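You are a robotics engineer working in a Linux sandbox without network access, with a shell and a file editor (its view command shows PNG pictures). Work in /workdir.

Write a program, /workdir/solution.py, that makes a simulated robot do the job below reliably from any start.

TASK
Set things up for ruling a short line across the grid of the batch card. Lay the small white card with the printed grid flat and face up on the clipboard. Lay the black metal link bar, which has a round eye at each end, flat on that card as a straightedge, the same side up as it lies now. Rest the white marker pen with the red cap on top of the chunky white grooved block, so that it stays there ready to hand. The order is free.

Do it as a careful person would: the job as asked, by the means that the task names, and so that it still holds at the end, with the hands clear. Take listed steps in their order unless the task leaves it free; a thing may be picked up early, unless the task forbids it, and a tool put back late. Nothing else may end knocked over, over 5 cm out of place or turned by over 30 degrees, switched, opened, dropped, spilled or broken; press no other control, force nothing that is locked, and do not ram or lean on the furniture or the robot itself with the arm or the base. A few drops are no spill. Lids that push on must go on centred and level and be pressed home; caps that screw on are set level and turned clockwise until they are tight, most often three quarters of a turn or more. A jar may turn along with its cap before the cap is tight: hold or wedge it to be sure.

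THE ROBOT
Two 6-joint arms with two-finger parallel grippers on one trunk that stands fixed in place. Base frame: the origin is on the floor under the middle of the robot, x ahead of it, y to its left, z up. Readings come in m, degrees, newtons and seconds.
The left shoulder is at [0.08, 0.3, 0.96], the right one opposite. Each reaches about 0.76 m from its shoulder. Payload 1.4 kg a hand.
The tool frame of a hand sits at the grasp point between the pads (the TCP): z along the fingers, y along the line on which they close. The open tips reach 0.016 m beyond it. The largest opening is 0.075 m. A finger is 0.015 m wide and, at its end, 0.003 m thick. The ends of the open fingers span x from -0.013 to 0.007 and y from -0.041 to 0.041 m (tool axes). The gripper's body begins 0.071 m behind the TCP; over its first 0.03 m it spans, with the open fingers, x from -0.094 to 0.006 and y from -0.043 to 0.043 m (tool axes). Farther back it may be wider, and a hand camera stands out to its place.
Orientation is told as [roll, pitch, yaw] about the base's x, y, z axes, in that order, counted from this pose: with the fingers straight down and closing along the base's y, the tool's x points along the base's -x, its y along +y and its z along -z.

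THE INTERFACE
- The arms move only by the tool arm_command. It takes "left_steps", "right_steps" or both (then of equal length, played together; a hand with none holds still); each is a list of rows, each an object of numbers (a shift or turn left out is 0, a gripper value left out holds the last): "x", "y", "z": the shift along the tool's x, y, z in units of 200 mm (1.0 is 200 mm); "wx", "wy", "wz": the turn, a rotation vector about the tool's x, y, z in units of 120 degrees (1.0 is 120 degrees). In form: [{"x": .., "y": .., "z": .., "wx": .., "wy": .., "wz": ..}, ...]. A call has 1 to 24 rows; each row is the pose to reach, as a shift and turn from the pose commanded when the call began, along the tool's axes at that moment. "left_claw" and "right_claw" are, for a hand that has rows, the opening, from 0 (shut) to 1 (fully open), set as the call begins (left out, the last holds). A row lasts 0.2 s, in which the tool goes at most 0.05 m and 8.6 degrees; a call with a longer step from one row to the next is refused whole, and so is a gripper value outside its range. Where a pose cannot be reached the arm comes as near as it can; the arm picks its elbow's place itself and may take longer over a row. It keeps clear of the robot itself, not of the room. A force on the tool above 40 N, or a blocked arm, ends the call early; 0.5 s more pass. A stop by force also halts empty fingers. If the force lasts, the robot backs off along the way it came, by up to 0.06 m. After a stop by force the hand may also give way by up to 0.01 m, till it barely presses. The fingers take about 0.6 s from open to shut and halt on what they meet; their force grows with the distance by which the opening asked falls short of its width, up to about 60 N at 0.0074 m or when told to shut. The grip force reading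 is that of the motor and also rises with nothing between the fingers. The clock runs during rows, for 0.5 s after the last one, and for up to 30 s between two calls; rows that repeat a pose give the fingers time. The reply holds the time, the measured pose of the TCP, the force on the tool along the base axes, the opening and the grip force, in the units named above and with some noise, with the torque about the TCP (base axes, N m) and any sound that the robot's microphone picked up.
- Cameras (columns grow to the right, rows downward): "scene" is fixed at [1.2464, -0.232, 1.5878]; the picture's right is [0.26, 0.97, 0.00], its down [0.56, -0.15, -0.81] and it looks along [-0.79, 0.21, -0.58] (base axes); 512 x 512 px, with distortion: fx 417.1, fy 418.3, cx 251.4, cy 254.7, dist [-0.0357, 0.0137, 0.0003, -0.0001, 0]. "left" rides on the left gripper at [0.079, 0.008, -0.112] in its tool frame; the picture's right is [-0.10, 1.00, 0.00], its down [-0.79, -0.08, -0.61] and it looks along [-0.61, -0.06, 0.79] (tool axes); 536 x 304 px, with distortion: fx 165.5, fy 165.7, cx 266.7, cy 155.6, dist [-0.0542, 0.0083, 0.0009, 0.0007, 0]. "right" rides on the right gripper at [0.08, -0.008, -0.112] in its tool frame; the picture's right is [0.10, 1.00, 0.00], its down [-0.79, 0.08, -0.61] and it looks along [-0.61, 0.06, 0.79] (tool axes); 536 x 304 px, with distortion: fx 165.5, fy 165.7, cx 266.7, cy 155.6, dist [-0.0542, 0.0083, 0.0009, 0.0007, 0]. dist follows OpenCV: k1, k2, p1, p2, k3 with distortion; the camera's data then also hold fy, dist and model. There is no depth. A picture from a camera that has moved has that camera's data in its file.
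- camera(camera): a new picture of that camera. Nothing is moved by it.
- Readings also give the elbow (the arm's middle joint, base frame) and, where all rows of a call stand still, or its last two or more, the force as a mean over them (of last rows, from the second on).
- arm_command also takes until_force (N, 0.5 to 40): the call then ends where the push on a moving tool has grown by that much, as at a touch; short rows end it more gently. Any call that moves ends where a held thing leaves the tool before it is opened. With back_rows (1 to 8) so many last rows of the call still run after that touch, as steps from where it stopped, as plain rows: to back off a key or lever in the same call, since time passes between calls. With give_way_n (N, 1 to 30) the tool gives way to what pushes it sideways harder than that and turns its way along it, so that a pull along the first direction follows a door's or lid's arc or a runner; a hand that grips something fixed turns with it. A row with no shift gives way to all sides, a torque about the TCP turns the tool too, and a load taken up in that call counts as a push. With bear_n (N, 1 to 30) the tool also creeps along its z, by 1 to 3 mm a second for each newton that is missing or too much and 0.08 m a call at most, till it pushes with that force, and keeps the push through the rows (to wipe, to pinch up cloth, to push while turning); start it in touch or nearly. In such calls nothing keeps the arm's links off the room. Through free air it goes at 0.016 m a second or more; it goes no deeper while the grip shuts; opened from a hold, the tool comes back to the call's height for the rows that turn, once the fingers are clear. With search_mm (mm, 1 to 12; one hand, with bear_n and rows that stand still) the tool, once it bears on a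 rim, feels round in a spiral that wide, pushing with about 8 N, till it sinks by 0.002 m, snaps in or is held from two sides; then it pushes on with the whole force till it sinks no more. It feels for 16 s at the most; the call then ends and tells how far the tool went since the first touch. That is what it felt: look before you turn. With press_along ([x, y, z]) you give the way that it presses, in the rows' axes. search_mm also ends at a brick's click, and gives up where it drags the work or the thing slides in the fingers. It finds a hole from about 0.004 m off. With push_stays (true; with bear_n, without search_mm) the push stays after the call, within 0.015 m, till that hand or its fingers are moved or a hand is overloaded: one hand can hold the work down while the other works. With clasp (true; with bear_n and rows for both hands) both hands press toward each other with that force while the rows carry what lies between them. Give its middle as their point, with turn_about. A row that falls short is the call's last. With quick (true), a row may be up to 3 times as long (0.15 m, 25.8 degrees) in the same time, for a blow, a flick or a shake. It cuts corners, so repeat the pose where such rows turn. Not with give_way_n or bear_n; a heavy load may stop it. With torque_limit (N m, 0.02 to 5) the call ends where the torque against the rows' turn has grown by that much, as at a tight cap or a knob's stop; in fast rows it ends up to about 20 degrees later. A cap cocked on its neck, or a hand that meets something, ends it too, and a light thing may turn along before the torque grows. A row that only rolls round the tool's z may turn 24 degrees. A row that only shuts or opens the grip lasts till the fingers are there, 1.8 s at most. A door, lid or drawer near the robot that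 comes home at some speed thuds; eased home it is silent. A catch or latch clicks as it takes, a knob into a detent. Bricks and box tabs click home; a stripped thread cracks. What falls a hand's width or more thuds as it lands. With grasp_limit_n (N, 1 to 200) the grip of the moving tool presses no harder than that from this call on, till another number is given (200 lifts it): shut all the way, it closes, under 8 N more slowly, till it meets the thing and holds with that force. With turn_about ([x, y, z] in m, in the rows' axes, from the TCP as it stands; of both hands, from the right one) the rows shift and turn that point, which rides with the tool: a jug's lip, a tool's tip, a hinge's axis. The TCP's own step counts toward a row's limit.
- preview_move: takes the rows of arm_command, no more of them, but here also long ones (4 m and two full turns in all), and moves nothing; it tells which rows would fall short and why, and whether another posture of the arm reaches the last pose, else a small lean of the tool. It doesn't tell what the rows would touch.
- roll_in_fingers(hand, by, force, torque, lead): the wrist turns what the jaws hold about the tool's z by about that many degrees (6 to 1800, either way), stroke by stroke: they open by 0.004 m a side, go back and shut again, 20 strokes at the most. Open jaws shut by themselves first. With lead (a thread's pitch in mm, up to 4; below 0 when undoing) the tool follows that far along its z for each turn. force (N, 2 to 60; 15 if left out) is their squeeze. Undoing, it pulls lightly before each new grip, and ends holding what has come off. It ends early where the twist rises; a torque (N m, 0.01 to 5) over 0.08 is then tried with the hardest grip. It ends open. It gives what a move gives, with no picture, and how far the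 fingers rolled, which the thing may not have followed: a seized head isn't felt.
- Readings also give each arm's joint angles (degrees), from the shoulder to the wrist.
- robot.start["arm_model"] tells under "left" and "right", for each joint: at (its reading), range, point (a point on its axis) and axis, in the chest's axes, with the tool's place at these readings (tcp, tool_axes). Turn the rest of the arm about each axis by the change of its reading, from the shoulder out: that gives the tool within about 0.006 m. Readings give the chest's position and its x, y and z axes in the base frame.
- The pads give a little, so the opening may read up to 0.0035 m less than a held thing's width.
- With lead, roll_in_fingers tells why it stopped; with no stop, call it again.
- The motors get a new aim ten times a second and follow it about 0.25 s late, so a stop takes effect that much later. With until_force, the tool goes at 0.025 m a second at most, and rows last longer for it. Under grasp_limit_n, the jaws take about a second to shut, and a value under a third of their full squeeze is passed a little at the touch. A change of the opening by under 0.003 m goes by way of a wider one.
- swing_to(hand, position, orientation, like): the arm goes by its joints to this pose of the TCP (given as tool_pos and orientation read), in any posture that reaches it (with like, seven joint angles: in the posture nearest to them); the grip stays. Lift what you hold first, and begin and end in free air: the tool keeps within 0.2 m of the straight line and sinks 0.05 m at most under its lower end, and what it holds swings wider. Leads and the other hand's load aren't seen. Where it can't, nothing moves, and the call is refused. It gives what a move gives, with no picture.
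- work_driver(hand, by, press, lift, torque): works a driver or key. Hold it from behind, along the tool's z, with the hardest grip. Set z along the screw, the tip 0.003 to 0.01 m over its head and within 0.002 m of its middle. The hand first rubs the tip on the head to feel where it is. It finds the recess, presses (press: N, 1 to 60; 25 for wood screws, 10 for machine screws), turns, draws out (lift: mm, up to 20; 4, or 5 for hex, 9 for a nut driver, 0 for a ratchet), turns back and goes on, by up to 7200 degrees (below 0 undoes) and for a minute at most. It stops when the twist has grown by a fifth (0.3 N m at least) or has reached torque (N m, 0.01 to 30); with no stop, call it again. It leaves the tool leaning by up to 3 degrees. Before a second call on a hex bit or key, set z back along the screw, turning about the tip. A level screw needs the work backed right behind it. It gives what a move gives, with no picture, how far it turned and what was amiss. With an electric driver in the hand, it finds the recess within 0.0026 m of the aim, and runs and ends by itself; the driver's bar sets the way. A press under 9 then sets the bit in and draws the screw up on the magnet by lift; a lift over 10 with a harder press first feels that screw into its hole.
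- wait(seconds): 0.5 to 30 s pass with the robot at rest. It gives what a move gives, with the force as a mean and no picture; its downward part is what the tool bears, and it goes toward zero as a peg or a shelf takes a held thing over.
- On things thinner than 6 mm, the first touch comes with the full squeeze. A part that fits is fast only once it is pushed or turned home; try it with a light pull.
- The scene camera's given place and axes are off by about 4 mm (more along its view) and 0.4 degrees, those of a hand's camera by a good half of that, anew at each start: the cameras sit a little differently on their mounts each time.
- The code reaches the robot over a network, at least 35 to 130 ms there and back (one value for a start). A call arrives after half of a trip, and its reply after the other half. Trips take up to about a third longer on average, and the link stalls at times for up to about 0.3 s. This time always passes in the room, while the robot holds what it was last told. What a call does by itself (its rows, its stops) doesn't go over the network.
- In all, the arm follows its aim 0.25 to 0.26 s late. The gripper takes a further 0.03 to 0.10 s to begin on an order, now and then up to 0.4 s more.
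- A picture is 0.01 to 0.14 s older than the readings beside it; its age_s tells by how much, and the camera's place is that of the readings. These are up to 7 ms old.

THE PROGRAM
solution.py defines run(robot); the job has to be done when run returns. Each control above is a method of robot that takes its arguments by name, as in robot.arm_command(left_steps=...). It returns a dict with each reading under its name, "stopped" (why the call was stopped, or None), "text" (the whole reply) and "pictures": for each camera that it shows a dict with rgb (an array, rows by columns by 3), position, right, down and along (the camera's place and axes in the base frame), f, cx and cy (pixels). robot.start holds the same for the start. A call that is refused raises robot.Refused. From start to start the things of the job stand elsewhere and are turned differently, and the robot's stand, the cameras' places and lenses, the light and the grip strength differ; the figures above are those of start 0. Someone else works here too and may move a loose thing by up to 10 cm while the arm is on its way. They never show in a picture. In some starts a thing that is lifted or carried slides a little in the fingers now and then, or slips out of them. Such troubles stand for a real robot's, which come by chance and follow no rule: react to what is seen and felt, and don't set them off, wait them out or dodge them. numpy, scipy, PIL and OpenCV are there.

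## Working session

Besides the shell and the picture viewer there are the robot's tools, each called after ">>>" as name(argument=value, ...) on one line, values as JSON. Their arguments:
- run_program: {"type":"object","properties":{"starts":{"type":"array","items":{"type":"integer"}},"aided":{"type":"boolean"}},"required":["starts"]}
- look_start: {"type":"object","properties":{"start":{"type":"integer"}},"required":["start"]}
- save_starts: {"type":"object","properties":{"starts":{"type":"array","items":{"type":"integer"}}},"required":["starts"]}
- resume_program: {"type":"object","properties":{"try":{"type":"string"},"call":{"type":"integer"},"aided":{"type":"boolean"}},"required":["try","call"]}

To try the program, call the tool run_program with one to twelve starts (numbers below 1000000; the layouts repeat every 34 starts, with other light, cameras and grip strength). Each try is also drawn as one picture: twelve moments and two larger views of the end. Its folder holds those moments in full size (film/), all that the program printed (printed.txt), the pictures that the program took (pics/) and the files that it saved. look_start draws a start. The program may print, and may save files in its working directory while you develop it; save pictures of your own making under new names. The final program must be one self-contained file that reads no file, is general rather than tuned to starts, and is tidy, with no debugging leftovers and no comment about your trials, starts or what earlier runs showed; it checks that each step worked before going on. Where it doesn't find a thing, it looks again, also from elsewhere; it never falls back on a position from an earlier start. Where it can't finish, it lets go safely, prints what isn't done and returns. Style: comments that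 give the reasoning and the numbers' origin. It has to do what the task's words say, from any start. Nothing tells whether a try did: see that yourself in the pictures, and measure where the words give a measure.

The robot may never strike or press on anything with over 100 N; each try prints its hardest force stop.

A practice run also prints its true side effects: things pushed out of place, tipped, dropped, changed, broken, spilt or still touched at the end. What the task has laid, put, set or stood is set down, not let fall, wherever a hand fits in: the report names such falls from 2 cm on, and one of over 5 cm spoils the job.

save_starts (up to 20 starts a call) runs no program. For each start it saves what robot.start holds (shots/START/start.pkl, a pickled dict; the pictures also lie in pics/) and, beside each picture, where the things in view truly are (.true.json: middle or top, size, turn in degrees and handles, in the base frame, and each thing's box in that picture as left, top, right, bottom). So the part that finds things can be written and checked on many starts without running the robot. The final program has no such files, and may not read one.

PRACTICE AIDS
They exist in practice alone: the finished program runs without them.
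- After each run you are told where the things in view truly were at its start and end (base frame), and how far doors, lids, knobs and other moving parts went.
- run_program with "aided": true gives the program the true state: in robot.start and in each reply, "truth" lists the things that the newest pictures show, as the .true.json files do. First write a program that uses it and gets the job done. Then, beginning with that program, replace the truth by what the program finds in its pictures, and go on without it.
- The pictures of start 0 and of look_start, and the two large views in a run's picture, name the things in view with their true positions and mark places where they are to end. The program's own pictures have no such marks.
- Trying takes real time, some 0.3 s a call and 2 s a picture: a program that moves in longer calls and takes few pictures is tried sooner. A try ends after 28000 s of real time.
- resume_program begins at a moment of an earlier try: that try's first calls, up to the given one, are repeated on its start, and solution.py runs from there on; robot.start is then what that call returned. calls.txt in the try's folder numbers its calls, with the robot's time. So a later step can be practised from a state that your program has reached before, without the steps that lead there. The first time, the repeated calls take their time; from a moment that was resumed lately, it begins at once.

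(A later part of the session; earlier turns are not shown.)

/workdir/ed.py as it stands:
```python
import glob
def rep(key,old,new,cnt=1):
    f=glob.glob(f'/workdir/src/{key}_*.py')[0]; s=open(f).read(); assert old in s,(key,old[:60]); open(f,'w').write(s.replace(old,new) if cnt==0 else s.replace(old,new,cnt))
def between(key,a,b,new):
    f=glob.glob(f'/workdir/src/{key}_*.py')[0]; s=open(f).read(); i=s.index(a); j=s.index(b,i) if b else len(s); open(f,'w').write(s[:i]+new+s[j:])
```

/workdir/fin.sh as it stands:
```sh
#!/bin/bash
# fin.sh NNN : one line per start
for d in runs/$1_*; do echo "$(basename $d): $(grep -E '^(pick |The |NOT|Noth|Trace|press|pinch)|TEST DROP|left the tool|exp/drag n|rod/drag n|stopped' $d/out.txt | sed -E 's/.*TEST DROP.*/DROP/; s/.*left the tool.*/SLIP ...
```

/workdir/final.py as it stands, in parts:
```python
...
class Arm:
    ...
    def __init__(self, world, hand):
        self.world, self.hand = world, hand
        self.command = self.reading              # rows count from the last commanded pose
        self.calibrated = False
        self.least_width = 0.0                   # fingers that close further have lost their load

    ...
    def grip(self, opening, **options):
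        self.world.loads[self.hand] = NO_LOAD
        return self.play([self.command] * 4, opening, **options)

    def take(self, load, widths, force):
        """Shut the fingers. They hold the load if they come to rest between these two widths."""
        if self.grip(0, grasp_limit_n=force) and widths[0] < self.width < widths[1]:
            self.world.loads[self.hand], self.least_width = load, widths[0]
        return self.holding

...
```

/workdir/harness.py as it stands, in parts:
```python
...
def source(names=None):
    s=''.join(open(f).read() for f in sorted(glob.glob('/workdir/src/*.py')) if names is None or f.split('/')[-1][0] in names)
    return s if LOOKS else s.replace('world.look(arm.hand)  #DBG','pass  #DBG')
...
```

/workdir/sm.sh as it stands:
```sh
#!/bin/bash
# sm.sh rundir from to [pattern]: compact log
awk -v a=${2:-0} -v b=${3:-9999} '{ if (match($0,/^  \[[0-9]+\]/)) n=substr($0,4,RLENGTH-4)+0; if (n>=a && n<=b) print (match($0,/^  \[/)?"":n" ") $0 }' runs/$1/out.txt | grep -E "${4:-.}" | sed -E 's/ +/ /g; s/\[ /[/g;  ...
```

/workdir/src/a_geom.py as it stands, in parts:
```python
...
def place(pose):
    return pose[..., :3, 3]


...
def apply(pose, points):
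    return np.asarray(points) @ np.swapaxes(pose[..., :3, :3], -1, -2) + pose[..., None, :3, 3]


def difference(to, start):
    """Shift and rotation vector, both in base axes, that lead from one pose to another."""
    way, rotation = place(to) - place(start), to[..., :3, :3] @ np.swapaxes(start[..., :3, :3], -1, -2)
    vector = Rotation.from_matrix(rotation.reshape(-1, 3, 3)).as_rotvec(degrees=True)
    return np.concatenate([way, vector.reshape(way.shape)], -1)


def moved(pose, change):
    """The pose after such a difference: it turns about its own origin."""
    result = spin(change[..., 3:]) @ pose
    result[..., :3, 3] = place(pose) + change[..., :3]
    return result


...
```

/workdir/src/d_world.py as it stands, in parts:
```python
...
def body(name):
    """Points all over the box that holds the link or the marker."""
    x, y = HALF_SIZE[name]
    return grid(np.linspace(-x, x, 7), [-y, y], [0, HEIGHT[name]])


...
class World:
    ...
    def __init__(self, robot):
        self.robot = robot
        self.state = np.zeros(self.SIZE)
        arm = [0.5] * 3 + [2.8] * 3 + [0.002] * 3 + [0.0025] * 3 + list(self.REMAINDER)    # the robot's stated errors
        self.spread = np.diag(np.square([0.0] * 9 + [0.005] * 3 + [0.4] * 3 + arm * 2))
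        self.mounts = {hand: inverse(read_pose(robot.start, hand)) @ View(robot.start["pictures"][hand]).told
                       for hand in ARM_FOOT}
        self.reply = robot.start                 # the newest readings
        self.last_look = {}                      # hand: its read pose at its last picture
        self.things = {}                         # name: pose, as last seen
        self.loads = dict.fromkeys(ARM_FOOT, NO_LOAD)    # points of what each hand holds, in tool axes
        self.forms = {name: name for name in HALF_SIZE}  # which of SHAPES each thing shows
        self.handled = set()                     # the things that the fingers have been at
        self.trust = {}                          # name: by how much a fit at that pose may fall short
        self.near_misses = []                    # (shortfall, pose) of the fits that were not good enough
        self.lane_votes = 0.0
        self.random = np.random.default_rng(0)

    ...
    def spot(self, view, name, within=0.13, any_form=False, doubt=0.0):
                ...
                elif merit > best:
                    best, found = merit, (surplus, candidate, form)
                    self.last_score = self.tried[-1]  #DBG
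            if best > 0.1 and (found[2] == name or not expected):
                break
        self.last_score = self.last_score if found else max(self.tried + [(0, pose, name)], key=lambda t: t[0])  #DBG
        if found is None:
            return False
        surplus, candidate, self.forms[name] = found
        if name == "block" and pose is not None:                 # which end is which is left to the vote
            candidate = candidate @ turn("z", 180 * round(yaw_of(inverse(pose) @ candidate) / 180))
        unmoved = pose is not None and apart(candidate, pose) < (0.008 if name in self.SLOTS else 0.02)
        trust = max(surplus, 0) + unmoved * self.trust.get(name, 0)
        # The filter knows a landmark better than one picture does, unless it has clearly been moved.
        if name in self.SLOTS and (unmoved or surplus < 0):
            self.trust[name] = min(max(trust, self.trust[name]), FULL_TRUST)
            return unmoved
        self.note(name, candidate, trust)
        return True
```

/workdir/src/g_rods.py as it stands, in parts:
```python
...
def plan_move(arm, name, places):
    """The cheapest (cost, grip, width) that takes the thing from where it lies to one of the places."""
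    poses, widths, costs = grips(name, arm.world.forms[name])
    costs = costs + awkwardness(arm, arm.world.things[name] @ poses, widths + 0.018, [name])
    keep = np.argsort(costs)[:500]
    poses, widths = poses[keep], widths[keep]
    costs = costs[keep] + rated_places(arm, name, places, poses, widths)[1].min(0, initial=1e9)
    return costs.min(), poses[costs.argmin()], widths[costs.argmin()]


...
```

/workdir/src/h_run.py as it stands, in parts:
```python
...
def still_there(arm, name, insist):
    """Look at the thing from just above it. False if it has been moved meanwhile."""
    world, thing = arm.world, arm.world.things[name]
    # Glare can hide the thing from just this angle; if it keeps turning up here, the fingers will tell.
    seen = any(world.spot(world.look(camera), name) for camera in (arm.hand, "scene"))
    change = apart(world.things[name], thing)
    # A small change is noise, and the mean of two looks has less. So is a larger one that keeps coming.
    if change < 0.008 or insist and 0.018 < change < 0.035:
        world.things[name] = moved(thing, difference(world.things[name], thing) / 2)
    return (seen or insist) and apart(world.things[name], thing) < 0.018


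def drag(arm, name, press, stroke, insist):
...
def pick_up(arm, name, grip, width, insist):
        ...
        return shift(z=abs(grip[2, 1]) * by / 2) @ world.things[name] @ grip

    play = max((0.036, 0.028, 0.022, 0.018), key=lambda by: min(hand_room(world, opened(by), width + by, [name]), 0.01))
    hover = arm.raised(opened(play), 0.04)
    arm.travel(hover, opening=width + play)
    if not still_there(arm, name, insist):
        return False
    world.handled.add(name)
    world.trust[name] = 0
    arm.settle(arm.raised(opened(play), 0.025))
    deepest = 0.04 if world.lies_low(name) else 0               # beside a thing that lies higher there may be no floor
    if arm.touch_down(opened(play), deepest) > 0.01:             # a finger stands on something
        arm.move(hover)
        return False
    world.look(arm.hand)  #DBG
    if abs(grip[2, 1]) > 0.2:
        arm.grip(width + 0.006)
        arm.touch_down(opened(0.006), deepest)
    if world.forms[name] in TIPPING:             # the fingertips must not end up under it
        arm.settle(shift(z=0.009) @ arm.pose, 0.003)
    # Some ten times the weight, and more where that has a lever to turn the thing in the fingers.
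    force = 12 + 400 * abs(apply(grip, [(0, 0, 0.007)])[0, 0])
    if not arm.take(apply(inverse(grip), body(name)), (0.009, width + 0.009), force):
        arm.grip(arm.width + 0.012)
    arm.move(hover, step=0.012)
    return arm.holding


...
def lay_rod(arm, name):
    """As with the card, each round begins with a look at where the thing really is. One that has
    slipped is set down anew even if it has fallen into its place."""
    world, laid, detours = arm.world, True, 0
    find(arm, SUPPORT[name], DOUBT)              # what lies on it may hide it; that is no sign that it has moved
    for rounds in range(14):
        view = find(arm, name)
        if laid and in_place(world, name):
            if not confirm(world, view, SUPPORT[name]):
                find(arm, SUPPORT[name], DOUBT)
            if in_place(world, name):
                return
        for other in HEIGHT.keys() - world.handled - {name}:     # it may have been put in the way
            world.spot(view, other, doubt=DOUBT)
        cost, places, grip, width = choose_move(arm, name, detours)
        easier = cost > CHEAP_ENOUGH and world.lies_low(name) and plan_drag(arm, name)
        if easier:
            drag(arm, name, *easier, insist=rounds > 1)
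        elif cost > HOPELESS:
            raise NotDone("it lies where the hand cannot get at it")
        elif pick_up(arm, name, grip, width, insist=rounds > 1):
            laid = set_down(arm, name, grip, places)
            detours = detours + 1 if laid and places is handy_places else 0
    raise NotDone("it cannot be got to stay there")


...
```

View /workdir/v/a.png

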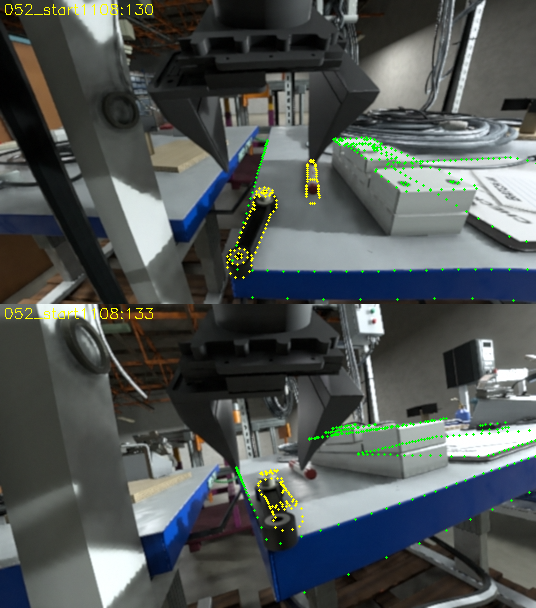

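```bash
cd /workdir && python - <<'EOF'
from ed import *
rep('d','''        self.near_misses = []  ''','''        self.surplus = 0.0                       # by how much the latest find was better than a good fit
        self.near_misses = []  ''')
rep('d','''        surplus, candidate, self.forms[name] = found
''','''        self.surplus, candidate, self.forms[name] = found
''')
rep('d','''trust = max(surplus, 0) + unmoved''','''trust = max(self.surplus, 0) + unmoved''')
rep('d','''(unmoved or surplus < 0)''','''(unmoved or self.surplus < 0)''')
rep('h','''    # A small change is noise, and the mean of two looks has less. So is a larger one that keeps coming.
    if change < 0.008 or insist and 0.018 < change < 0.035:
        world.things[name] = moved(thing, difference(world.things[name], thing) / 2)
    return''','''    # A small change is noise, and the mean of two looks has less. So is a larger one that keeps
    # coming. The camera is low here, and a weak fit at so flat an angle tells little about the place.
    if change < 0.035:
        share = 0.25 if world.surplus < 0 else 0.5 if change < 0.008 or insist and change > 0.018 else 1
        world.things[name] = moved(thing, share * difference(world.things[name], thing))
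    return''')
rep('e','''        self.least_width = 0.0 ''','''        self.misses = []                         # where along a thing the fingers have tried it in vain
        self.least_width = 0.0 ''')
rep('g','''    keep = np.argsort(costs)[:500]
''','''    costs += sum(3 * (abs(place(poses)[:, 0] - along) < 0.007) for along in arm.misses)
    keep = np.argsort(costs)[:500]
''')
rep('h','''    world.trust[name] = 0
''','''    world.trust[name] = 0
    arm.misses.append(place(grip)[0])            # till it has held
''')
rep('h','''    if not arm.take(apply(inverse(grip), body(name)), (0.009, width + 0.009), force):
        arm.grip(arm.width + 0.012)
''','''    if arm.take(apply(inverse(grip), body(name)), (0.009, width + 0.009), force):
        arm.misses.clear()
    else:
        arm.grip(arm.width + 0.012)
''')
rep('h','''    world, laid, detours = arm.world, True, 0
''','''    world, laid, detours = arm.world, True, 0
    arm.misses.clear()
''')
EOF
sed -n '/^def still_there/,/^def drag/p' src/h_run.py; grep -n "surplus" src/*.py | cut -c1-160
```

```text
def still_there(arm, name, insist):
    """Look at the thing from just above it. False if it has been moved meanwhile."""
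    world, thing = arm.world, arm.world.things[name]
    # Glare can hide the thing from just this angle; if it keeps turning up here, the fingers will tell.
    seen = any(world.spot(world.look(camera), name) for camera in (arm.hand, "scene"))
    change = apart(world.things[name], thing)
    # A small change is noise, and the mean of two looks has less. So is a larger one that keeps
    # coming. The camera is low here, and a weak fit at so flat an angle tells little about the place.
    if change < 0.035:
        share = 0.25 if world.surplus < 0 else 0.5 if change < 0.008 or insist and change > 0.018 else 1
        world.things[name] = moved(thing, share * difference(world.things[name], thing))
    return (seen or insist) and apart(world.things[name], thing) < 0.018


def drag(arm, name, press, stroke, insist):
src/d_world.py:98:        self.surplus = 0.0                       # by how much the latest find was better than a good fit
src/d_world.py:325:                surplus = score - GOOD_FIT[name] - DOUBT * tipped
src/d_world.py:326:                merit = surplus + 0.03 * expected                # in a close call the expected place wins
src/d_world.py:327:                shortfall = doubt * (not expected) - allowance - surplus
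src/d_world.py:333:                    best, found = merit, (surplus, candidate, form)
src/d_world.py:340:        self.surplus, candidate, self.forms[name] = found
src/d_world.py:344:        trust = max(self.surplus, 0) + unmoved * self.trust.get(name, 0)
src/d_world.py:346:        if name in self.SLOTS and (unmoved or self.surplus < 0):
src/h_run.py:23:        share = 0.25 if world.surplus < 0 else 0.5 if change < 0.008 or insist and change > 0.018 else 1
```

```bash
cd /workdir && python - <<'EOF'
from ed import *
between('h','    # A small change is noise','\n\ndef drag','''    # A small change is noise, and the mean of two looks has less. So is a larger one that keeps coming.
    share = 0.5 if change < 0.008 or insist and 0.018 < change < 0.035 else 1.0
    if world.surplus < 0:                        # at so flat an angle a weak fit tells little about the place
        share = 0.25
    world.things[name] = moved(thing, share * difference(world.things[name], thing))
    return (seen or insist) and share * change < 0.018
''')
EOF
python -c "import harness; compile(harness.source(),'x','exec')"; python -c "print([s%34 for s in (1117,1040,1123,1124,1125,1126,1127,1128,1129,1130,1131,1132)])"
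```

```text
[29, 20, 1, 2, 3, 4, 5, 6, 7, 8, 9, 10]
```

>>> run_program(starts=[1117,1040,1123,1124,1125,1126,1127,1128,1129,1130,1131,1132], aided=true)

```text
start 1117: the program ran to its end; ended at 389 s after 200 calls; force stops 0; side effects: none; picture: runs/053_start1117/film.png
truly, at the start (base frame, m): index card middle [0.587, -0.317, 0.901], turned -121.0 degrees; clipboard middle [0.636, -0.063, 0.91], turned 2.0 degrees; link arm middle [0.702, 0.308, 0.907], turned 177.0 degrees; marker pen middle [0.577, 0.279, 0.909], turned 56.0 degrees; white nest block middle [0.645, 0.154, 0.935], turned 0.0 degrees; red tag middle [0.493, -0.145, 0.879], turned 0.0 degrees; black link arm bush middle [0.659, 0.31, 0.92], slid to 0.0 (shut 0.0, open 0.01); round sensor connector middle [0.735, -0.245, 0.907], turned 9.0 degrees; near fixture clamp middle [0.587, -0.587, 1.013], turned to 31.0 degrees (shut 0.0, open 95.0); near fixture swing stop middle [0.72, -0.463, 1.043], turned to -90.0 degrees (shut -90.0, open 0.0)
truly, at the end (base frame, m): index card middle [0.607, -0.051, 0.906], turned -37.0 degrees; clipboard middle [0.632, -0.067, 0.91], turned 2.0 degrees; link arm middle [0.603, -0.05, 0.914], turned 144.0 degrees; marker pen middle [0.639, 0.132, 0.969], turned 0.0 degrees; white nest block middle [0.645, 0.154, 0.935], turned 0.0 degrees; red tag middle [0.493, -0.145, 0.879], turned 0.0 degrees; near fixture clamp middle [0.587, -0.587, 1.013], turned to 31.0 degrees (shut 0.0, open 95.0); black link arm bush middle [0.568, -0.025, 0.927], slid to 0.0 (shut 0.0, open 0.01); near fixture swing stop middle [0.72, -0.463, 1.043], turned to -90.0 degrees (shut -90.0, open 0.0)
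truly, parts that move: black link arm bush slides from 0 (shut) to 10 (open) mm: 0 at the start, 0 to 0 on the way, 0 at the end; near fixture clamp turns from 0 (shut) to 95 (open) degrees: 31 at the start, 31 to 31 on the way, 31 at the end; near fixture swing stop turns from -90 (shut) to 0 (open) degrees: -90 at the start, -90 to -90 on the way, -90 at the end

start 1040: the program ran to its end; ended at 289 s after 164 calls; force stops 0; side effects: none; picture: runs/053_start1040/film.png
truly, at the start (base frame, m): index card middle [0.679, -0.301, 0.901], turned -87.0 degrees; clipboard middle [0.686, -0.013, 0.91], turned 2.0 degrees; link arm middle [0.602, 0.39, 0.907], turned -10.0 degrees; marker pen middle [0.741, 0.297, 0.909], turned -9.0 degrees; white nest block middle [0.695, 0.204, 0.935], turned 0.0 degrees; red tag middle [0.543, -0.095, 0.879], turned 0.0 degrees; black link arm bush middle [0.644, 0.382, 0.92], slid to 0.0 (shut 0.0, open 0.01); near fixture clamp middle [0.637, -0.537, 1.013], turned to 31.0 degrees (shut 0.0, open 95.0); round sensor connector middle [0.785, -0.195, 0.907], turned 9.0 degrees; near fixture swing stop middle [0.77, -0.413, 1.043], turned to -90.0 degrees (shut -90.0, open 0.0)
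truly, at the end (base frame, m): index card middle [0.66, 0.013, 0.906], turned -32.0 degrees; clipboard middle [0.684, -0.015, 0.91], turned 2.0 degrees; link arm middle [0.662, 0.008, 0.914], turned -35.0 degrees; marker pen middle [0.686, 0.18, 0.969], turned 0.0 degrees; white nest block middle [0.695, 0.204, 0.935], turned 0.0 degrees; red tag middle [0.543, -0.095, 0.879], turned 0.0 degrees; near fixture clamp middle [0.637, -0.537, 1.013], turned to 31.0 degrees (shut 0.0, open 95.0)
truly, parts that move: black link arm bush slides from 0 (shut) to 10 (open) mm: 0 at the start, 0 to 0 on the way, 0 at the end; near fixture clamp turns from 0 (shut) to 95 (open) degrees: 31 at the start, 31 to 31 on the way, 31 at the end; near fixture swing stop turns from -90 (shut) to 0 (open) degrees: -90 at the start, -90 to -90 on the way, -90 at the end

start 1123: the program ran to its end; ended at 311 s after 161 calls; force stops 0; side effects: none; picture: runs/053_start1123/film.png
truly, at the start (base frame, m): index card middle [0.591, -0.263, 0.901], turned -143.0 degrees; clipboard middle [0.636, 0.037, 0.91], turned 2.0 degrees; link arm middle [0.666, 0.434, 0.907], turned 12.0 degrees; marker pen middle [0.57, 0.341, 0.909], turned -4.0 degrees; white nest block middle [0.645, 0.254, 0.935], turned 0.0 degrees; red tag middle [0.493, -0.045, 0.879], turned 0.0 degrees; near fixture clamp middle [0.587, -0.487, 1.013], turned to 31.0 degrees (shut 0.0, open 95.0); black link arm bush middle [0.708, 0.443, 0.92], slid to 0.0 (shut 0.0, open 0.01); near fixture swing stop middle [0.72, -0.363, 1.043], turned to -90.0 degrees (shut -90.0, open 0.0); round sensor connector middle [0.735, -0.145, 0.907], turned 9.0 degrees; sensor lead middle [0.781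, -0.45, 0.931]; thin grey lead middle [0.794, 0.165, 0.906]
truly, at the end (base frame, m): index card middle [0.603, 0.052, 0.906], turned -49.0 degrees; clipboard middle [0.634, 0.035, 0.91], turned 2.0 degrees; link arm middle [0.613, 0.044, 0.914], turned -48.0 degrees; marker pen middle [0.647, 0.234, 0.969], turned 0.0 degrees; white nest block middle [0.645, 0.255, 0.935], turned 0.0 degrees; near fixture clamp middle [0.587, -0.487, 1.013], turned to 31.0 degrees (shut 0.0, open 95.0); red tag middle [0.493, -0.045, 0.879], turned 0.0 degrees; near fixture swing stop middle [0.72, -0.363, 1.043], turned to -90.0 degrees (shut -90.0, open 0.0)
truly, parts that move: near fixture clamp turns from 0 (shut) to 95 (open) degrees: 31 at the start, 31 to 31 on the way, 31 at the end; black link arm bush slides from 0 (shut) to 10 (open) mm: 0 at the start, 0 to 0 on the way, 0 at the end; near fixture swing stop turns from -90 (shut) to 0 (open) degrees: -90 at the start, -90 to -90 on the way, -90 at the end

start 1124: the program ran to its end; ended at 298 s after 164 calls; force stops 0; side effects: none; picture: runs/053_start1124/film.png
truly, at the start (base frame, m): index card middle [0.606, -0.314, 0.901], turned 168.0 degrees; clipboard middle [0.636, -0.013, 0.91], turned 2.0 degrees; link arm middle [0.732, 0.357, 0.907], turned -155.0 degrees; marker pen middle [0.563, 0.312, 0.909], turned -176.0 degrees; white nest block middle [0.645, 0.204, 0.935], turned 0.0 degrees; red tag middle [0.493, -0.095, 0.879], turned 0.0 degrees; black link arm bush middle [0.693, 0.339, 0.92], slid to 0.0 (shut 0.0, open 0.01); near fixture clamp middle [0.587, -0.537, 1.013], turned to 31.0 degrees (shut 0.0, open 95.0); round sensor connector middle [0.735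, -0.195, 0.907], turned 9.0 degrees; near fixture swing stop middle [0.72, -0.413, 1.043], turned to -90.0 degrees (shut -90.0, open 0.0); thin grey lead middle [0.794, 0.115, 0.906]; sensor lead middle [0.781, -0.5, 0.931]
truly, at the end (base frame, m): index card middle [0.614, 0.014, 0.906], turned 161.0 degrees; clipboard middle [0.634, -0.013, 0.91], turned 2.0 degrees; link arm middle [0.62, 0.012, 0.914], turned 160.0 degrees; marker pen middle [0.642, 0.188, 0.969], turned 180.0 degrees; white nest block middle [0.645, 0.205, 0.935], turned 0.0 degrees; red tag middle [0.493, -0.095, 0.879], turned 0.0 degrees; near fixture clamp middle [0.587, -0.537, 1.013], turned to 31.0 degrees (shut 0.0, open 95.0); black link arm bush middle [0.579, 0.026, 0.927], slid to 0.0 (shut 0.0, open 0.01); near fixture swing stop middle [0.72, -0.413, 1.043], turned to -90.0 degrees (shut -90.0, open 0.0)
truly, parts that move: black link arm bush slides from 0 (shut) to 10 (open) mm: 0 at the start, 0 to 0 on the way, 0 at the end; near fixture clamp turns from 0 (shut) to 95 (open) degrees: 31 at the start, 31 to 31 on the way, 31 at the end; near fixture swing stop turns from -90 (shut) to 0 (open) degrees: -90 at the start, -90 to -90 on the way, -90 at the end

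start 1125: the program ran to its end; ended at 290 s after 153 calls; force stops 0; side effects: none; picture: runs/053_start1125/film.png
truly, at the start (base frame, m): index card middle [0.521, -0.278, 0.901], turned -53.0 degrees; clipboard middle [0.555, 0.046, 0.91], turned 179.0 degrees; link arm middle [0.627, 0.421, 0.907], turned 175.0 degrees; marker pen middle [0.507, 0.397, 0.909], turned -88.0 degrees; white nest block middle [0.542, 0.268, 0.935], turned -180.0 degrees; near fixture clamp middle [0.537, -0.487, 1.013], turned to 31.0 degrees (shut 0.0, open 95.0); black link arm bush middle [0.584, 0.425, 0.92], slid to 0.0 (shut 0.0, open 0.01); red tag middle [0.443, -0.045, 0.879], turned 0.0 degrees; near fixture swing stop middle [0.67, -0.363, 1.043], turned to -90.0 degrees (shut -90.0, open 0.0); sensor lead middle [0.731, -0.45, 0.931]; purple nutrunner bit middle [0.496, -0.8, 0.889], turned to 0.0 degrees (shut 0.0, open 360.0)
truly, at the end (base frame, m): index card middle [0.526, 0.091, 0.907], turned -26.0 degrees; clipboard middle [0.552, 0.045, 0.91], turned 179.0 degrees; link arm middle [0.526, 0.09, 0.915], turned 157.0 degrees; marker pen middle [0.541, 0.286, 0.969], turned -180.0 degrees; white nest block middle [0.542, 0.266, 0.935], turned -180.0 degrees; near fixture clamp middle [0.537, -0.487, 1.013], turned to 31.0 degrees (shut 0.0, open 95.0); black link arm bush middle [0.486, 0.107, 0.928], slid to 0.0 (shut 0.0, open 0.01); red tag middle [0.443, -0.045, 0.879], turned 0.0 degrees; near fixture swing stop middle [0.67, -0.363, 1.043], turned to -90.0 degrees (shut -90.0, open 0.0); round sensor connector middle [0.685, -0.156, 0.907], turned 1.0 degrees
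truly, parts that move: near fixture clamp turns from 0 (shut) to 95 (open) degrees: 31 at the start, 31 to 31 on the way, 31 at the end; black link arm bush slides from 0 (shut) to 10 (open) mm: 0 at the start, 0 to 0 on the way, 0 at the end; near fixture swing stop turns from -90 (shut) to 0 (open) degrees: -90 at the start, -90 to -90 on the way, -90 at the end; purple nutrunner bit turns from 0 (shut) to 360 (open) degrees: 0 at the start, 0 to 0 on the way, 0 at the end

start 1126: the program ran to its end; ended at 375 s after 187 calls; force stops 0; side effects: card tipped; card doesn't lie flat; picture: runs/053_start1126/film.png
truly, at the start (base frame, m): index card middle [0.51, -0.315, 0.901], turned 5.0 degrees; clipboard middle [0.586, -0.012, 0.91], turned 2.0 degrees; link arm middle [0.557, 0.365, 0.907], turned 0.0 degrees; marker pen middle [0.517, 0.317, 0.909], turned -1.0 degrees; white nest block middle [0.559, 0.217, 0.935], turned 176.0 degrees; near fixture clamp middle [0.537, -0.537, 1.013], turned to 31.0 degrees (shut 0.0, open 95.0); black link arm bush middle [0.6, 0.365, 0.92], slid to 0.0 (shut 0.0, open 0.01); red tag middle [0.443, -0.095, 0.879], turned 0.0 degrees; near fixture swing stop middle [0.67, -0.413, 1.043], turned to -90.0 degrees (shut -90.0, open 0.0); sensor lead middle [0.731, -0.5, 0.931]
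truly, at the end (base frame, m): index card middle [0.619, -0.151, 0.952], turned -26.0 degrees; clipboard middle [0.586, -0.012, 0.91], turned 2.0 degrees; link arm middle [0.557, 0.365, 0.907], turned 0.0 degrees; marker pen middle [0.564, 0.234, 0.969], turned -3.0 degrees; white nest block middle [0.559, 0.216, 0.935], turned 176.0 degrees; red tag middle [0.443, -0.095, 0.879], turned 0.0 degrees; black link arm bush middle [0.6, 0.365, 0.92], slid to 0.0 (shut 0.0, open 0.01); near fixture clamp middle [0.537, -0.537, 1.013], turned to 31.0 degrees (shut 0.0, open 95.0); near fixture swing stop middle [0.67, -0.413, 1.043], turned to -90.0 degrees (shut -90.0, open 0.0); round sensor connector middle [0.682, -0.176, 0.911], turned 7.0 degrees
truly, parts that move: near fixture clamp turns from 0 (shut) to 95 (open) degrees: 31 at the start, 31 to 31 on the way, 31 at the end; black link arm bush slides from 0 (shut) to 10 (open) mm: 0 at the start, 0 to 0 on the way, 0 at the end; near fixture swing stop turns from -90 (shut) to 0 (open) degrees: -90 at the start, -90 to -90 on the way, -90 at the end

start 1127: the program ran to its end; ended at 332 s after 178 calls; force stops 0; side effects: none; picture: runs/053_start1127/film.png
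truly, at the start (base frame, m): index card middle [0.515, -0.326, 0.901], turned -84.0 degrees; clipboard middle [0.561, -0.071, 0.91], turned -179.0 degrees; link arm middle [0.616, 0.334, 0.907], turned 5.0 degrees; marker pen middle [0.559, 0.255, 0.909], turned 1.0 degrees; white nest block middle [0.594, 0.166, 0.935], turned 172.0 degrees; near fixture clamp middle [0.537, -0.587, 1.013], turned to 31.0 degrees (shut 0.0, open 95.0); black link arm bush middle [0.659, 0.338, 0.92], slid to 0.0 (shut 0.0, open 0.01); near fixture swing stop middle [0.67, -0.463, 1.043], turned to -90.0 degrees (shut -90.0, open 0.0); red tag middle [0.443, -0.145, 0.879], turned 0.0 degrees; sensor lead middle [0.731, -0.55, 0.931]; round sensor connector middle [0.669, -0.253, 0.907], turned -2.0 degrees; thin grey lead middle [0.744, 0.063, 0.906]
truly, at the end (base frame, m): index card middle [0.529, -0.036, 0.907], turned -39.0 degrees; clipboard middle [0.56, -0.072, 0.91], turned -178.0 degrees; link arm middle [0.537, -0.042, 0.915], turned -39.0 degrees; marker pen middle [0.595, 0.183, 0.969], turned -7.0 degrees; white nest block middle [0.594, 0.166, 0.935], turned 172.0 degrees; red tag middle [0.443, -0.145, 0.879], turned 0.0 degrees; near fixture clamp middle [0.537, -0.587, 1.013], turned to 31.0 degrees (shut 0.0, open 95.0); black link arm bush middle [0.57, -0.07, 0.927], slid to 0.0 (shut 0.0, open 0.01); round sensor connector middle [0.669, -0.253, 0.907], turned -2.0 degrees; near fixture swing stop middle [0.67, -0.463, 1.043], turned to -90.0 degrees (shut -90.0, open 0.0)
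truly, parts that move: near fixture clamp turns from 0 (shut) to 95 (open) degrees: 31 at the start, 31 to 31 on the way, 31 at the end; black link arm bush slides from 0 (shut) to 10 (open) mm: 0 at the start, 0 to 0 on the way, 0 at the end; near fixture swing stop turns from -90 (shut) to 0 (open) degrees: -90 at the start, -90 to -90 on the way, -90 at the end

start 1128: the program ran to its end; ended at 308 s after 163 calls; force stops 0; side effects: none; picture: runs/053_start1128/film.png
truly, at the start (base frame, m): index card middle [0.557, -0.265, 0.901], turned 176.0 degrees; clipboard middle [0.585, -0.012, 0.91], turned 2.0 degrees; link arm middle [0.644, 0.381, 0.907], turned -2.0 degrees; marker pen middle [0.57, 0.3, 0.909], turned 0.0 degrees; white nest block middle [0.577, 0.224, 0.935], turned 173.0 degrees; red tag middle [0.443, -0.095, 0.879], turned 0.0 degrees; near fixture clamp middle [0.537, -0.537, 1.013], turned to 31.0 degrees (shut 0.0, open 95.0); round sensor connector middle [0.681, -0.176, 0.911], turned 7.0 degrees; near fixture swing stop middle [0.67, -0.413, 1.043], turned to -90.0 degrees (shut -90.0, open 0.0); black link arm bush middle [0.687, 0.38, 0.92], slid to 0.0 (shut 0.0, open 0.01); sensor lead middle [0.731, -0.5, 0.931]
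truly, at the end (base frame, m): index card middle [0.558, 0.019, 0.906], turned 159.0 degrees; clipboard middle [0.582, -0.012, 0.91], turned 2.0 degrees; link arm middle [0.564, 0.016, 0.914], turned -20.0 degrees; marker pen middle [0.581, 0.238, 0.969], turned -7.0 degrees; white nest block middle [0.577, 0.224, 0.935], turned 173.0 degrees; red tag middle [0.443, -0.095, 0.879], turned 0.0 degrees; near fixture clamp middle [0.537, -0.537, 1.013], turned to 31.0 degrees (shut 0.0, open 95.0); near fixture swing stop middle [0.67, -0.413, 1.043], turned to -90.0 degrees (shut -90.0, open 0.0); round sensor connector middle [0.681, -0.175, 0.911], turned 9.0 degrees
truly, parts that move: near fixture clamp turns from 0 (shut) to 95 (open) degrees: 31 at the start, 31 to 31 on the way, 31 at the end; near fixture swing stop turns from -90 (shut) to 0 (open) degrees: -90 at the start, -90 to -90 on the way, -90 at the end; black link arm bush slides from 0 (shut) to 10 (open) mm: 0 at the start, 0 to 0 on the way, 0 at the end

start 1129: the program ran to its end; ended at 461 s after 222 calls; force stops 0; side effects: none; picture: runs/053_start1129/film.png
truly, at the start (base frame, m): index card middle [0.567, -0.384, 0.901], turned -160.0 degrees; clipboard middle [0.615, -0.003, 0.91], turned 1.0 degrees; link arm middle [0.726, 0.373, 0.907], turned -175.0 degrees; marker pen middle [0.637, 0.313, 0.909], turned -179.0 degrees; white nest block middle [0.634, 0.239, 0.935], turned 5.0 degrees; near fixture clamp middle [0.587, -0.537, 1.013], turned to 31.0 degrees (shut 0.0, open 95.0); black link arm bush middle [0.683, 0.369, 0.92], slid to 0.0 (shut 0.0, open 0.01); near fixture swing stop middle [0.72, -0.413, 1.043], turned to -90.0 degrees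 (shut -90.0, open 0.0); red tag middle [0.493, -0.095, 0.879], turned 0.0 degrees; purple nutrunner bit middle [0.546, -0.85, 0.889], turned to 0.0 degrees (shut 0.0, open 360.0); sensor lead middle [0.781, -0.5, 0.931]; thin grey lead middle [0.791, 0.12, 0.906]
truly, at the end (base frame, m): index card middle [0.581, 0.041, 0.907], turned 175.0 degrees; clipboard middle [0.615, -0.001, 0.91], turned 2.0 degrees; link arm middle [0.59, 0.037, 0.915], turned 173.0 degrees; marker pen middle [0.628, 0.217, 0.969], turned -175.0 degrees; white nest block middle [0.634, 0.239, 0.935], turned 5.0 degrees; red tag middle [0.493, -0.095, 0.879], turned 0.0 degrees; near fixture clamp middle [0.587, -0.537, 1.013], turned to 31.0 degrees (shut 0.0, open 95.0); black link arm bush middle [0.547, 0.043, 0.928], slid to 0.0 (shut 0.0, open 0.01); near fixture swing stop middle [0.72, -0.413, 1.043], turned to -90.0 degrees (shut -90.0, open 0.0); round sensor connector middle [0.715, -0.189, 0.907], turned 1.0 degrees
truly, parts that move: near fixture clamp turns from 0 (shut) to 95 (open) degrees: 31 at the start, 31 to 31 on the way, 31 at the end; black link arm bush slides from 0 (shut) to 10 (open) mm: 0 at the start, 0 to 0 on the way, 0 at the end; near fixture swing stop turns from -90 (shut) to 0 (open) degrees: -90 at the start, -90 to -90 on the way, -90 at the end; purple nutrunner bit turns from 0 (shut) to 360 (open) degrees: 0 at the start, 0 to 0 on the way, 0 at the end

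start 1130: the program ran to its end; ended at 328 s after 163 calls; force stops 0; side effects: none; picture: runs/053_start1130/film.png
truly, at the start (base frame, m): index card middle [0.575, -0.338, 0.901], turned 32.0 degrees; clipboard middle [0.636, -0.013, 0.91], turned 2.0 degrees; link arm middle [0.653, 0.348, 0.907], turned 5.0 degrees; marker pen middle [0.62, 0.3, 0.909], turned 0.0 degrees; white nest block middle [0.633, 0.212, 0.935], turned -2.0 degrees; near fixture clamp middle [0.587, -0.537, 1.013], turned to 31.0 degrees (shut 0.0, open 95.0); black link arm bush middle [0.696, 0.352, 0.92], slid to 0.0 (shut 0.0, open 0.01); near fixture swing stop middle [0.72, -0.413, 1.043], turned to -90.0 degrees (shut -90.0, open 0.0); red tag middle [0.493, -0.095, 0.879], turned 0.0 degrees; sensor lead middle [0.781, -0.5, 0.931]; thin grey lead middle [0.794, 0.127, 0.906]
truly, at the end (base frame, m): index card middle [0.595, 0.039, 0.906], turned 3.0 degrees; clipboard middle [0.635, -0.012, 0.91], turned 2.0 degrees; link arm middle [0.6, 0.032, 0.914], turned 3.0 degrees; marker pen middle [0.635, 0.189, 0.969], turned -2.0 degrees; white nest block middle [0.633, 0.212, 0.935], turned -2.0 degrees; red tag middle [0.493, -0.095, 0.879], turned 0.0 degrees; near fixture clamp middle [0.587, -0.537, 1.013], turned to 31.0 degrees (shut 0.0, open 95.0); near fixture swing stop middle [0.72, -0.413, 1.043], turned to -90.0 degrees (shut -90.0, open 0.0)
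truly, parts that move: near fixture clamp turns from 0 (shut) to 95 (open) degrees: 31 at the start, 31 to 31 on the way, 31 at the end; black link arm bush slides from 0 (shut) to 10 (open) mm: 0 at the start, 0 to 0 on the way, 0 at the end; near fixture swing stop turns from -90 (shut) to 0 (open) degrees: -90 at the start, -90 to -90 on the way, -90 at the end

start 1131: the program ran to its end; ended at 356 s after 170 calls; force stops 0; side effects: none; picture: runs/053_start1131/film.png
truly, at the start (base frame, m): index card middle [0.578, -0.349, 0.901], turned 47.0 degrees; clipboard middle [0.636, -0.013, 0.91], turned 2.0 degrees; link arm middle [0.562, 0.357, 0.907], turned 11.0 degrees; marker pen middle [0.717, 0.363, 0.909], turned -138.0 degrees; white nest block middle [0.647, 0.223, 0.935], turned -1.0 degrees; black link arm bush middle [0.604, 0.366, 0.92], slid to 0.0 (shut 0.0, open 0.01); near fixture clamp middle [0.587, -0.537, 1.013], turned to 31.0 degrees (shut 0.0, open 95.0); near fixture swing stop middle [0.72, -0.413, 1.043], turned to -90.0 degrees (shut -90.0, open 0.0); red tag middle [0.493, -0.095, 0.879], turned 0.0 degrees; purple nutrunner bit middle [0.546, -0.85, 0.889], turned to 0.0 degrees (shut 0.0, open 360.0); sensor lead middle [0.781, -0.5, 0.931]; thin grey lead middle [0.794, 0.124, 0.906]
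truly, at the end (base frame, m): index card middle [0.61, 0.002, 0.906], turned 140.0 degrees; clipboard middle [0.634, -0.015, 0.91], turned 2.0 degrees; link arm middle [0.614, 0.0, 0.914], turned -38.0 degrees; marker pen middle [0.647, 0.202, 0.969], turned 179.0 degrees; white nest block middle [0.647, 0.223, 0.935], turned 0.0 degrees; red tag middle [0.493, -0.095, 0.879], turned 0.0 degrees; near fixture clamp middle [0.587, -0.537, 1.013], turned to 31.0 degrees (shut 0.0, open 95.0); near fixture swing stop middle [0.72, -0.413, 1.043], turned to -90.0 degrees (shut -90.0, open 0.0)
truly, parts that move: black link arm bush slides from 0 (shut) to 10 (open) mm: 0 at the start, 0 to 0 on the way, 0 at the end; near fixture clamp turns from 0 (shut) to 95 (open) degrees: 31 at the start, 31 to 31 on the way, 31 at the end; near fixture swing stop turns from -90 (shut) to 0 (open) degrees: -90 at the start, -90 to -90 on the way, -90 at the end; purple nutrunner bit turns from 0 (shut) to 360 (open) degrees: 0 at the start, 0 to 0 on the way, 0 at the end

start 1132: the program ran to its end; ended at 375 s after 198 calls; force stops 0; side effects: none; picture: runs/053_start1132/film.png
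truly, at the start (base frame, m): index card middle [0.588, -0.237, 0.901], turned 88.0 degrees; clipboard middle [0.636, 0.038, 0.91], turned 2.0 degrees; link arm middle [0.672, 0.422, 0.907], turned 27.0 degrees; marker pen middle [0.62, 0.35, 0.909], turned 0.0 degrees; white nest block middle [0.597, 0.283, 0.935], turned 180.0 degrees; red tag middle [0.493, -0.045, 0.879], turned 0.0 degrees; near fixture clamp middle [0.587, -0.487, 1.013], turned to 31.0 degrees (shut 0.0, open 95.0); near fixture swing stop middle [0.72, -0.363, 1.043], turned to -90.0 degrees (shut -90.0, open 0.0); round sensor connector middle [0.732, -0.126, 0.911], turned 7.0 degrees; sensor lead middle [0.781, -0.45, 0.931]; black link arm bush middle [0.711, 0.441, 0.92], slid to 0.0 (shut 0.0, open 0.01)
truly, at the end (base frame, m): index card middle [0.605, 0.071, 0.906], turned 154.0 degrees; clipboard middle [0.634, 0.036, 0.91], turned 2.0 degrees; link arm middle [0.611, 0.068, 0.914], turned -13.0 degrees; marker pen middle [0.597, 0.301, 0.969], turned 0.0 degrees; white nest block middle [0.597, 0.283, 0.935], turned 180.0 degrees; near fixture clamp middle [0.587, -0.487, 1.013], turned to 31.0 degrees (shut 0.0, open 95.0); red tag middle [0.493, -0.045, 0.879], turned 0.0 degrees; near fixture swing stop middle [0.72, -0.363, 1.043], turned to -90.0 degrees (shut -90.0, open 0.0); black link arm bush middle [0.653, 0.058, 0.926], slid to 0.0 (shut 0.0, open 0.01)
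truly, parts that move: near fixture clamp turns from 0 (shut) to 95 (open) degrees: 31 at the start, 31 to 31 on the way, 31 at the end; near fixture swing stop turns from -90 (shut) to 0 (open) degrees: -90 at the start, -90 to -90 on the way, -90 at the end; black link arm bush slides from 0 (shut) to 10 (open) mm: 0 at the start, 0 to 0 on the way, 0 at the end
```

```bash
cd /workdir && ./fin.sh 053
```

```text
053_start1040: p p P l3f m2f c+ l+ m+ 
053_start1117: p P l0f l3f l4f l4f m0f c+ l+ m+ 
053_start1123: p P l0f l1f m0f c+ l+ m+ 
053_start1124: p P m0f m0f l6f c+ m+ l+ 
053_start1125: p P l0f l5f m0f c+ l+ m+ 
053_start1126: p P m1f NOT DONE: the card is not on the clipboard: the card cannot be found. NOT DONE: the link is not on the card: the card is not in its place. m+ 
053_start1127: p P l0f l1f l3f l4f m0f c+ l+ m+ 
053_start1128: p P l0f l5f m1f c+ l+ m+ 
053_start1129: p P l7f SLIP l0f SLIP down 4f SLIP l2f m1f c+ l+ m+ 
053_start1130: p P l1f l0f SLIP l0f m0f c+ l+ m+ 
053_start1131: p P l0f m7f c+ l+ m+ 
053_start1132: p P l4f SLIP l7f m3f c+ l+ m+ 
```

```bash
cd /workdir && ./sm.sh 053_start1126 17 75 | cut -c1-150 | head -75; ls runs/053_start1126/film
```

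```text
 [17] 47s look_at/travel/move n12 [550 336 1031] lead [2 2 -1] 0 F [-4 -2 -3] w 74 0 
 [19] look left fit 0.66
19 spot block NO 0.57 [559 216 900] 177 err [0 -0] 1
 [20] 54s look_at/travel/move n7 [589 230 1003] lead [3 -2 -3] 0 F [-10 2 -4] w 74 0 
 [22] look left fit 0.55
22 spot block NO 0.53 [562 214 900] 176 err [3 -2] 0
 [23] 63s look_at/travel/move n9 [534 68 1051] lead [-2 0 8] 0 F [4 -1 0] w 74 0 
 [25] look left fit 0.51
25 spot block NO 0.45 [558 219 900] 176 err [-0 2] 0
 [26] 71s look_at/travel/move n9 [484 215 1027] lead [-2 2 2] 0 F [6 -1 3] w 74 0 
 [28] look left fit 0.62
28 spot block ok 0.78 [561 217 900] 176 err [2 0] 0
28 spot clipboard NO 0.47 [594 310 900] 90 err [8 322] 88
28 spot clipboard NO 0.38 [441 175 900] 83 err [-144 187] 81
 [29] look scene fit 0.59
29 spot clipboard NO 0.41 [636 49 900] -81 err [50 61] -83
 [30] 85s other_views/travel/move n10 [303 330 1010] lead [-3 0 -0] 0 F [3 0 1] w 74 0 
 [31] look scene fit 0.59
31 spot clipboard NO 0.41 [624 260 900] 2 err [38 272] 0
 [32] 92s look_at/travel/move n9 [471 319 1030] lead [1 -0 -0] 0 F [-6 0 -5] w 74 0 
 [34] look left fit 0.63
34 spot clipboard ok 0.58 [586 -22 900] 2 err [-0 -10] -0
 [35] 101s look_at/travel/move n13 [503 1 1002] lead [1 -4 -2] 0 F [-8 5 -4] w 74 0 
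 [37] look left fit 0.59
37 spot clipboard ok 0.62 [588 -21 900] 2 err [2 -9] -0
 [38] look scene fit 0.60
38 spot card NO 0.53 [766 233 900] 36 err [256 548] 31
38 spot link ok 0.88 [559 366 900] -0 err [2 1] -0
38 spot marker ok 0.86 [520 319 900] -1 err [3 2] 0
 [39] 111s look_at/travel/move n11 [501 -213 1002] lead [0 1 -2] 0 F [-4 -2 -2] w 75 0 
 [41] look right fit 0.52
 [42] 118s look_at/travel/move n15 [560 -191 994] lead [0 -0 5] 0 F [6 1 2] w 75 0 
 [44] look right fit 0.55
 [46] 126s look_at/travel/move n25 [541 -212 993] lead [0 0 6] 1 F [-2 -1 -2] w 75 0 
 [48] look right fit 0.61
 [49] look scene fit 0.62
49 spot card NO 0.67 [515 392 900] -1 err [5 707] -6
 [50] 136s other_views/travel/move n16 [301 -330 1009] lead [-2 0 0] 0 F [2 1 2] w 75 0 
 [51] look scene fit 0.61
51 spot card NO 0.66 [515 392 900] -1 err [5 707] -6
 [52] 143s look_at/travel/move n11 [511 -321 1001] lead [1 0 -2] 0 F [-8 0 -4] w 75 0 
 [54] look right fit 0.64
54 spot card ok 0.85 [511 -315 900] 4 err [1 -0] -1
 [55] 147s look_at/travel/move n1 [491 -317 1000] lead [0 2 -0] 0 F [2 0 2] w 75 0 
 [57] look right fit 0.66
57 spot card ok 0.88 [511 -315 900] 4 err [1 -0] -1
57 spot clipboard ok 0.70 [589 -21 900] 1 err [3 -9] -1
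57 press 0 15 0 0.192
 [58] 152s slide_card/travel/move n3 [528 -320 951] lead [2 -1 -4] 0 F [-9 1 -3] w 1 0 
 [60] look right fit 0.63
60 spot card ok 0.80 [510 -317 900] 4 err [0 -2] -1
 [61] 156s slide_card/touch_down n7 [532 -324 923] lead [-0 -1 -6] 0 F [-2 1 1] w 1 0 
 [62] 157s slide_card/touch_down n1 [532 -324 920] lead [-1 -1 -8] 0 F [10 0 6] w 1 0 
 [63] 158s slide_card/touch_down n1 [532 -324 920] lead [-2 -1 -13] 1 F [6 0 6] w 1 0 
 [64] 159s attempt/slide_card n5 [527 -324 920] lead [-18 -0 -14] 4 F [8 1 6] w 1 0 
 [66] look right fit 0.62
66 TRUE card=[0.507, -0.315, 0.901] y5 t0
66 spot card ok 0.82 [508 -317 900] 4 err [1 -2] -1
 [67] 163s attempt/slide_card n5 [511 -324 921] lead [-19 -0 -14] 4 F [6 0 4] w 1 0 
 [69] look right fit 0.61
69 TRUE card=[0.494, -0.315, 0.901] y5 t0
69 spot card ok 0.84 [495 -317 900] 4 err [1 -2] -1
 [70] 166s attempt/slide_card n1 [507 -324 921] lead [-19 -0 -14] 4 F [7 0 6] w 1 0 
 [72] look right fit 0.61
72 TRUE card=[0.49, -0.315, 0.901] y5 t0
72 spot card ok 0.85 [490 -317 900] 4 err [0 -2] -1
 [73] 169s slide_card/ease_off n5 [506 -323 921] lead [-0 -1 -0] 0 F [-2 0 0] w 1 0 
 [74] 171s slide_card/move n5 [505 -322 957] lead [0 -0 4] 0 F [-5 0 -3] w 1 0 
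 [75] 173s look_at/travel/move n3 [471 -318 993] lead [-0 0 6] 0 F [-1 -1 -3] w 74 0 
00_0s.png
01_12s.png
02_38s.png
03_71s.png
04_92s.png
05_117s.png
06_136s.png
07_169s.png
08_209s.png
09_240s.png
10_304s.png
11_375s.png
```

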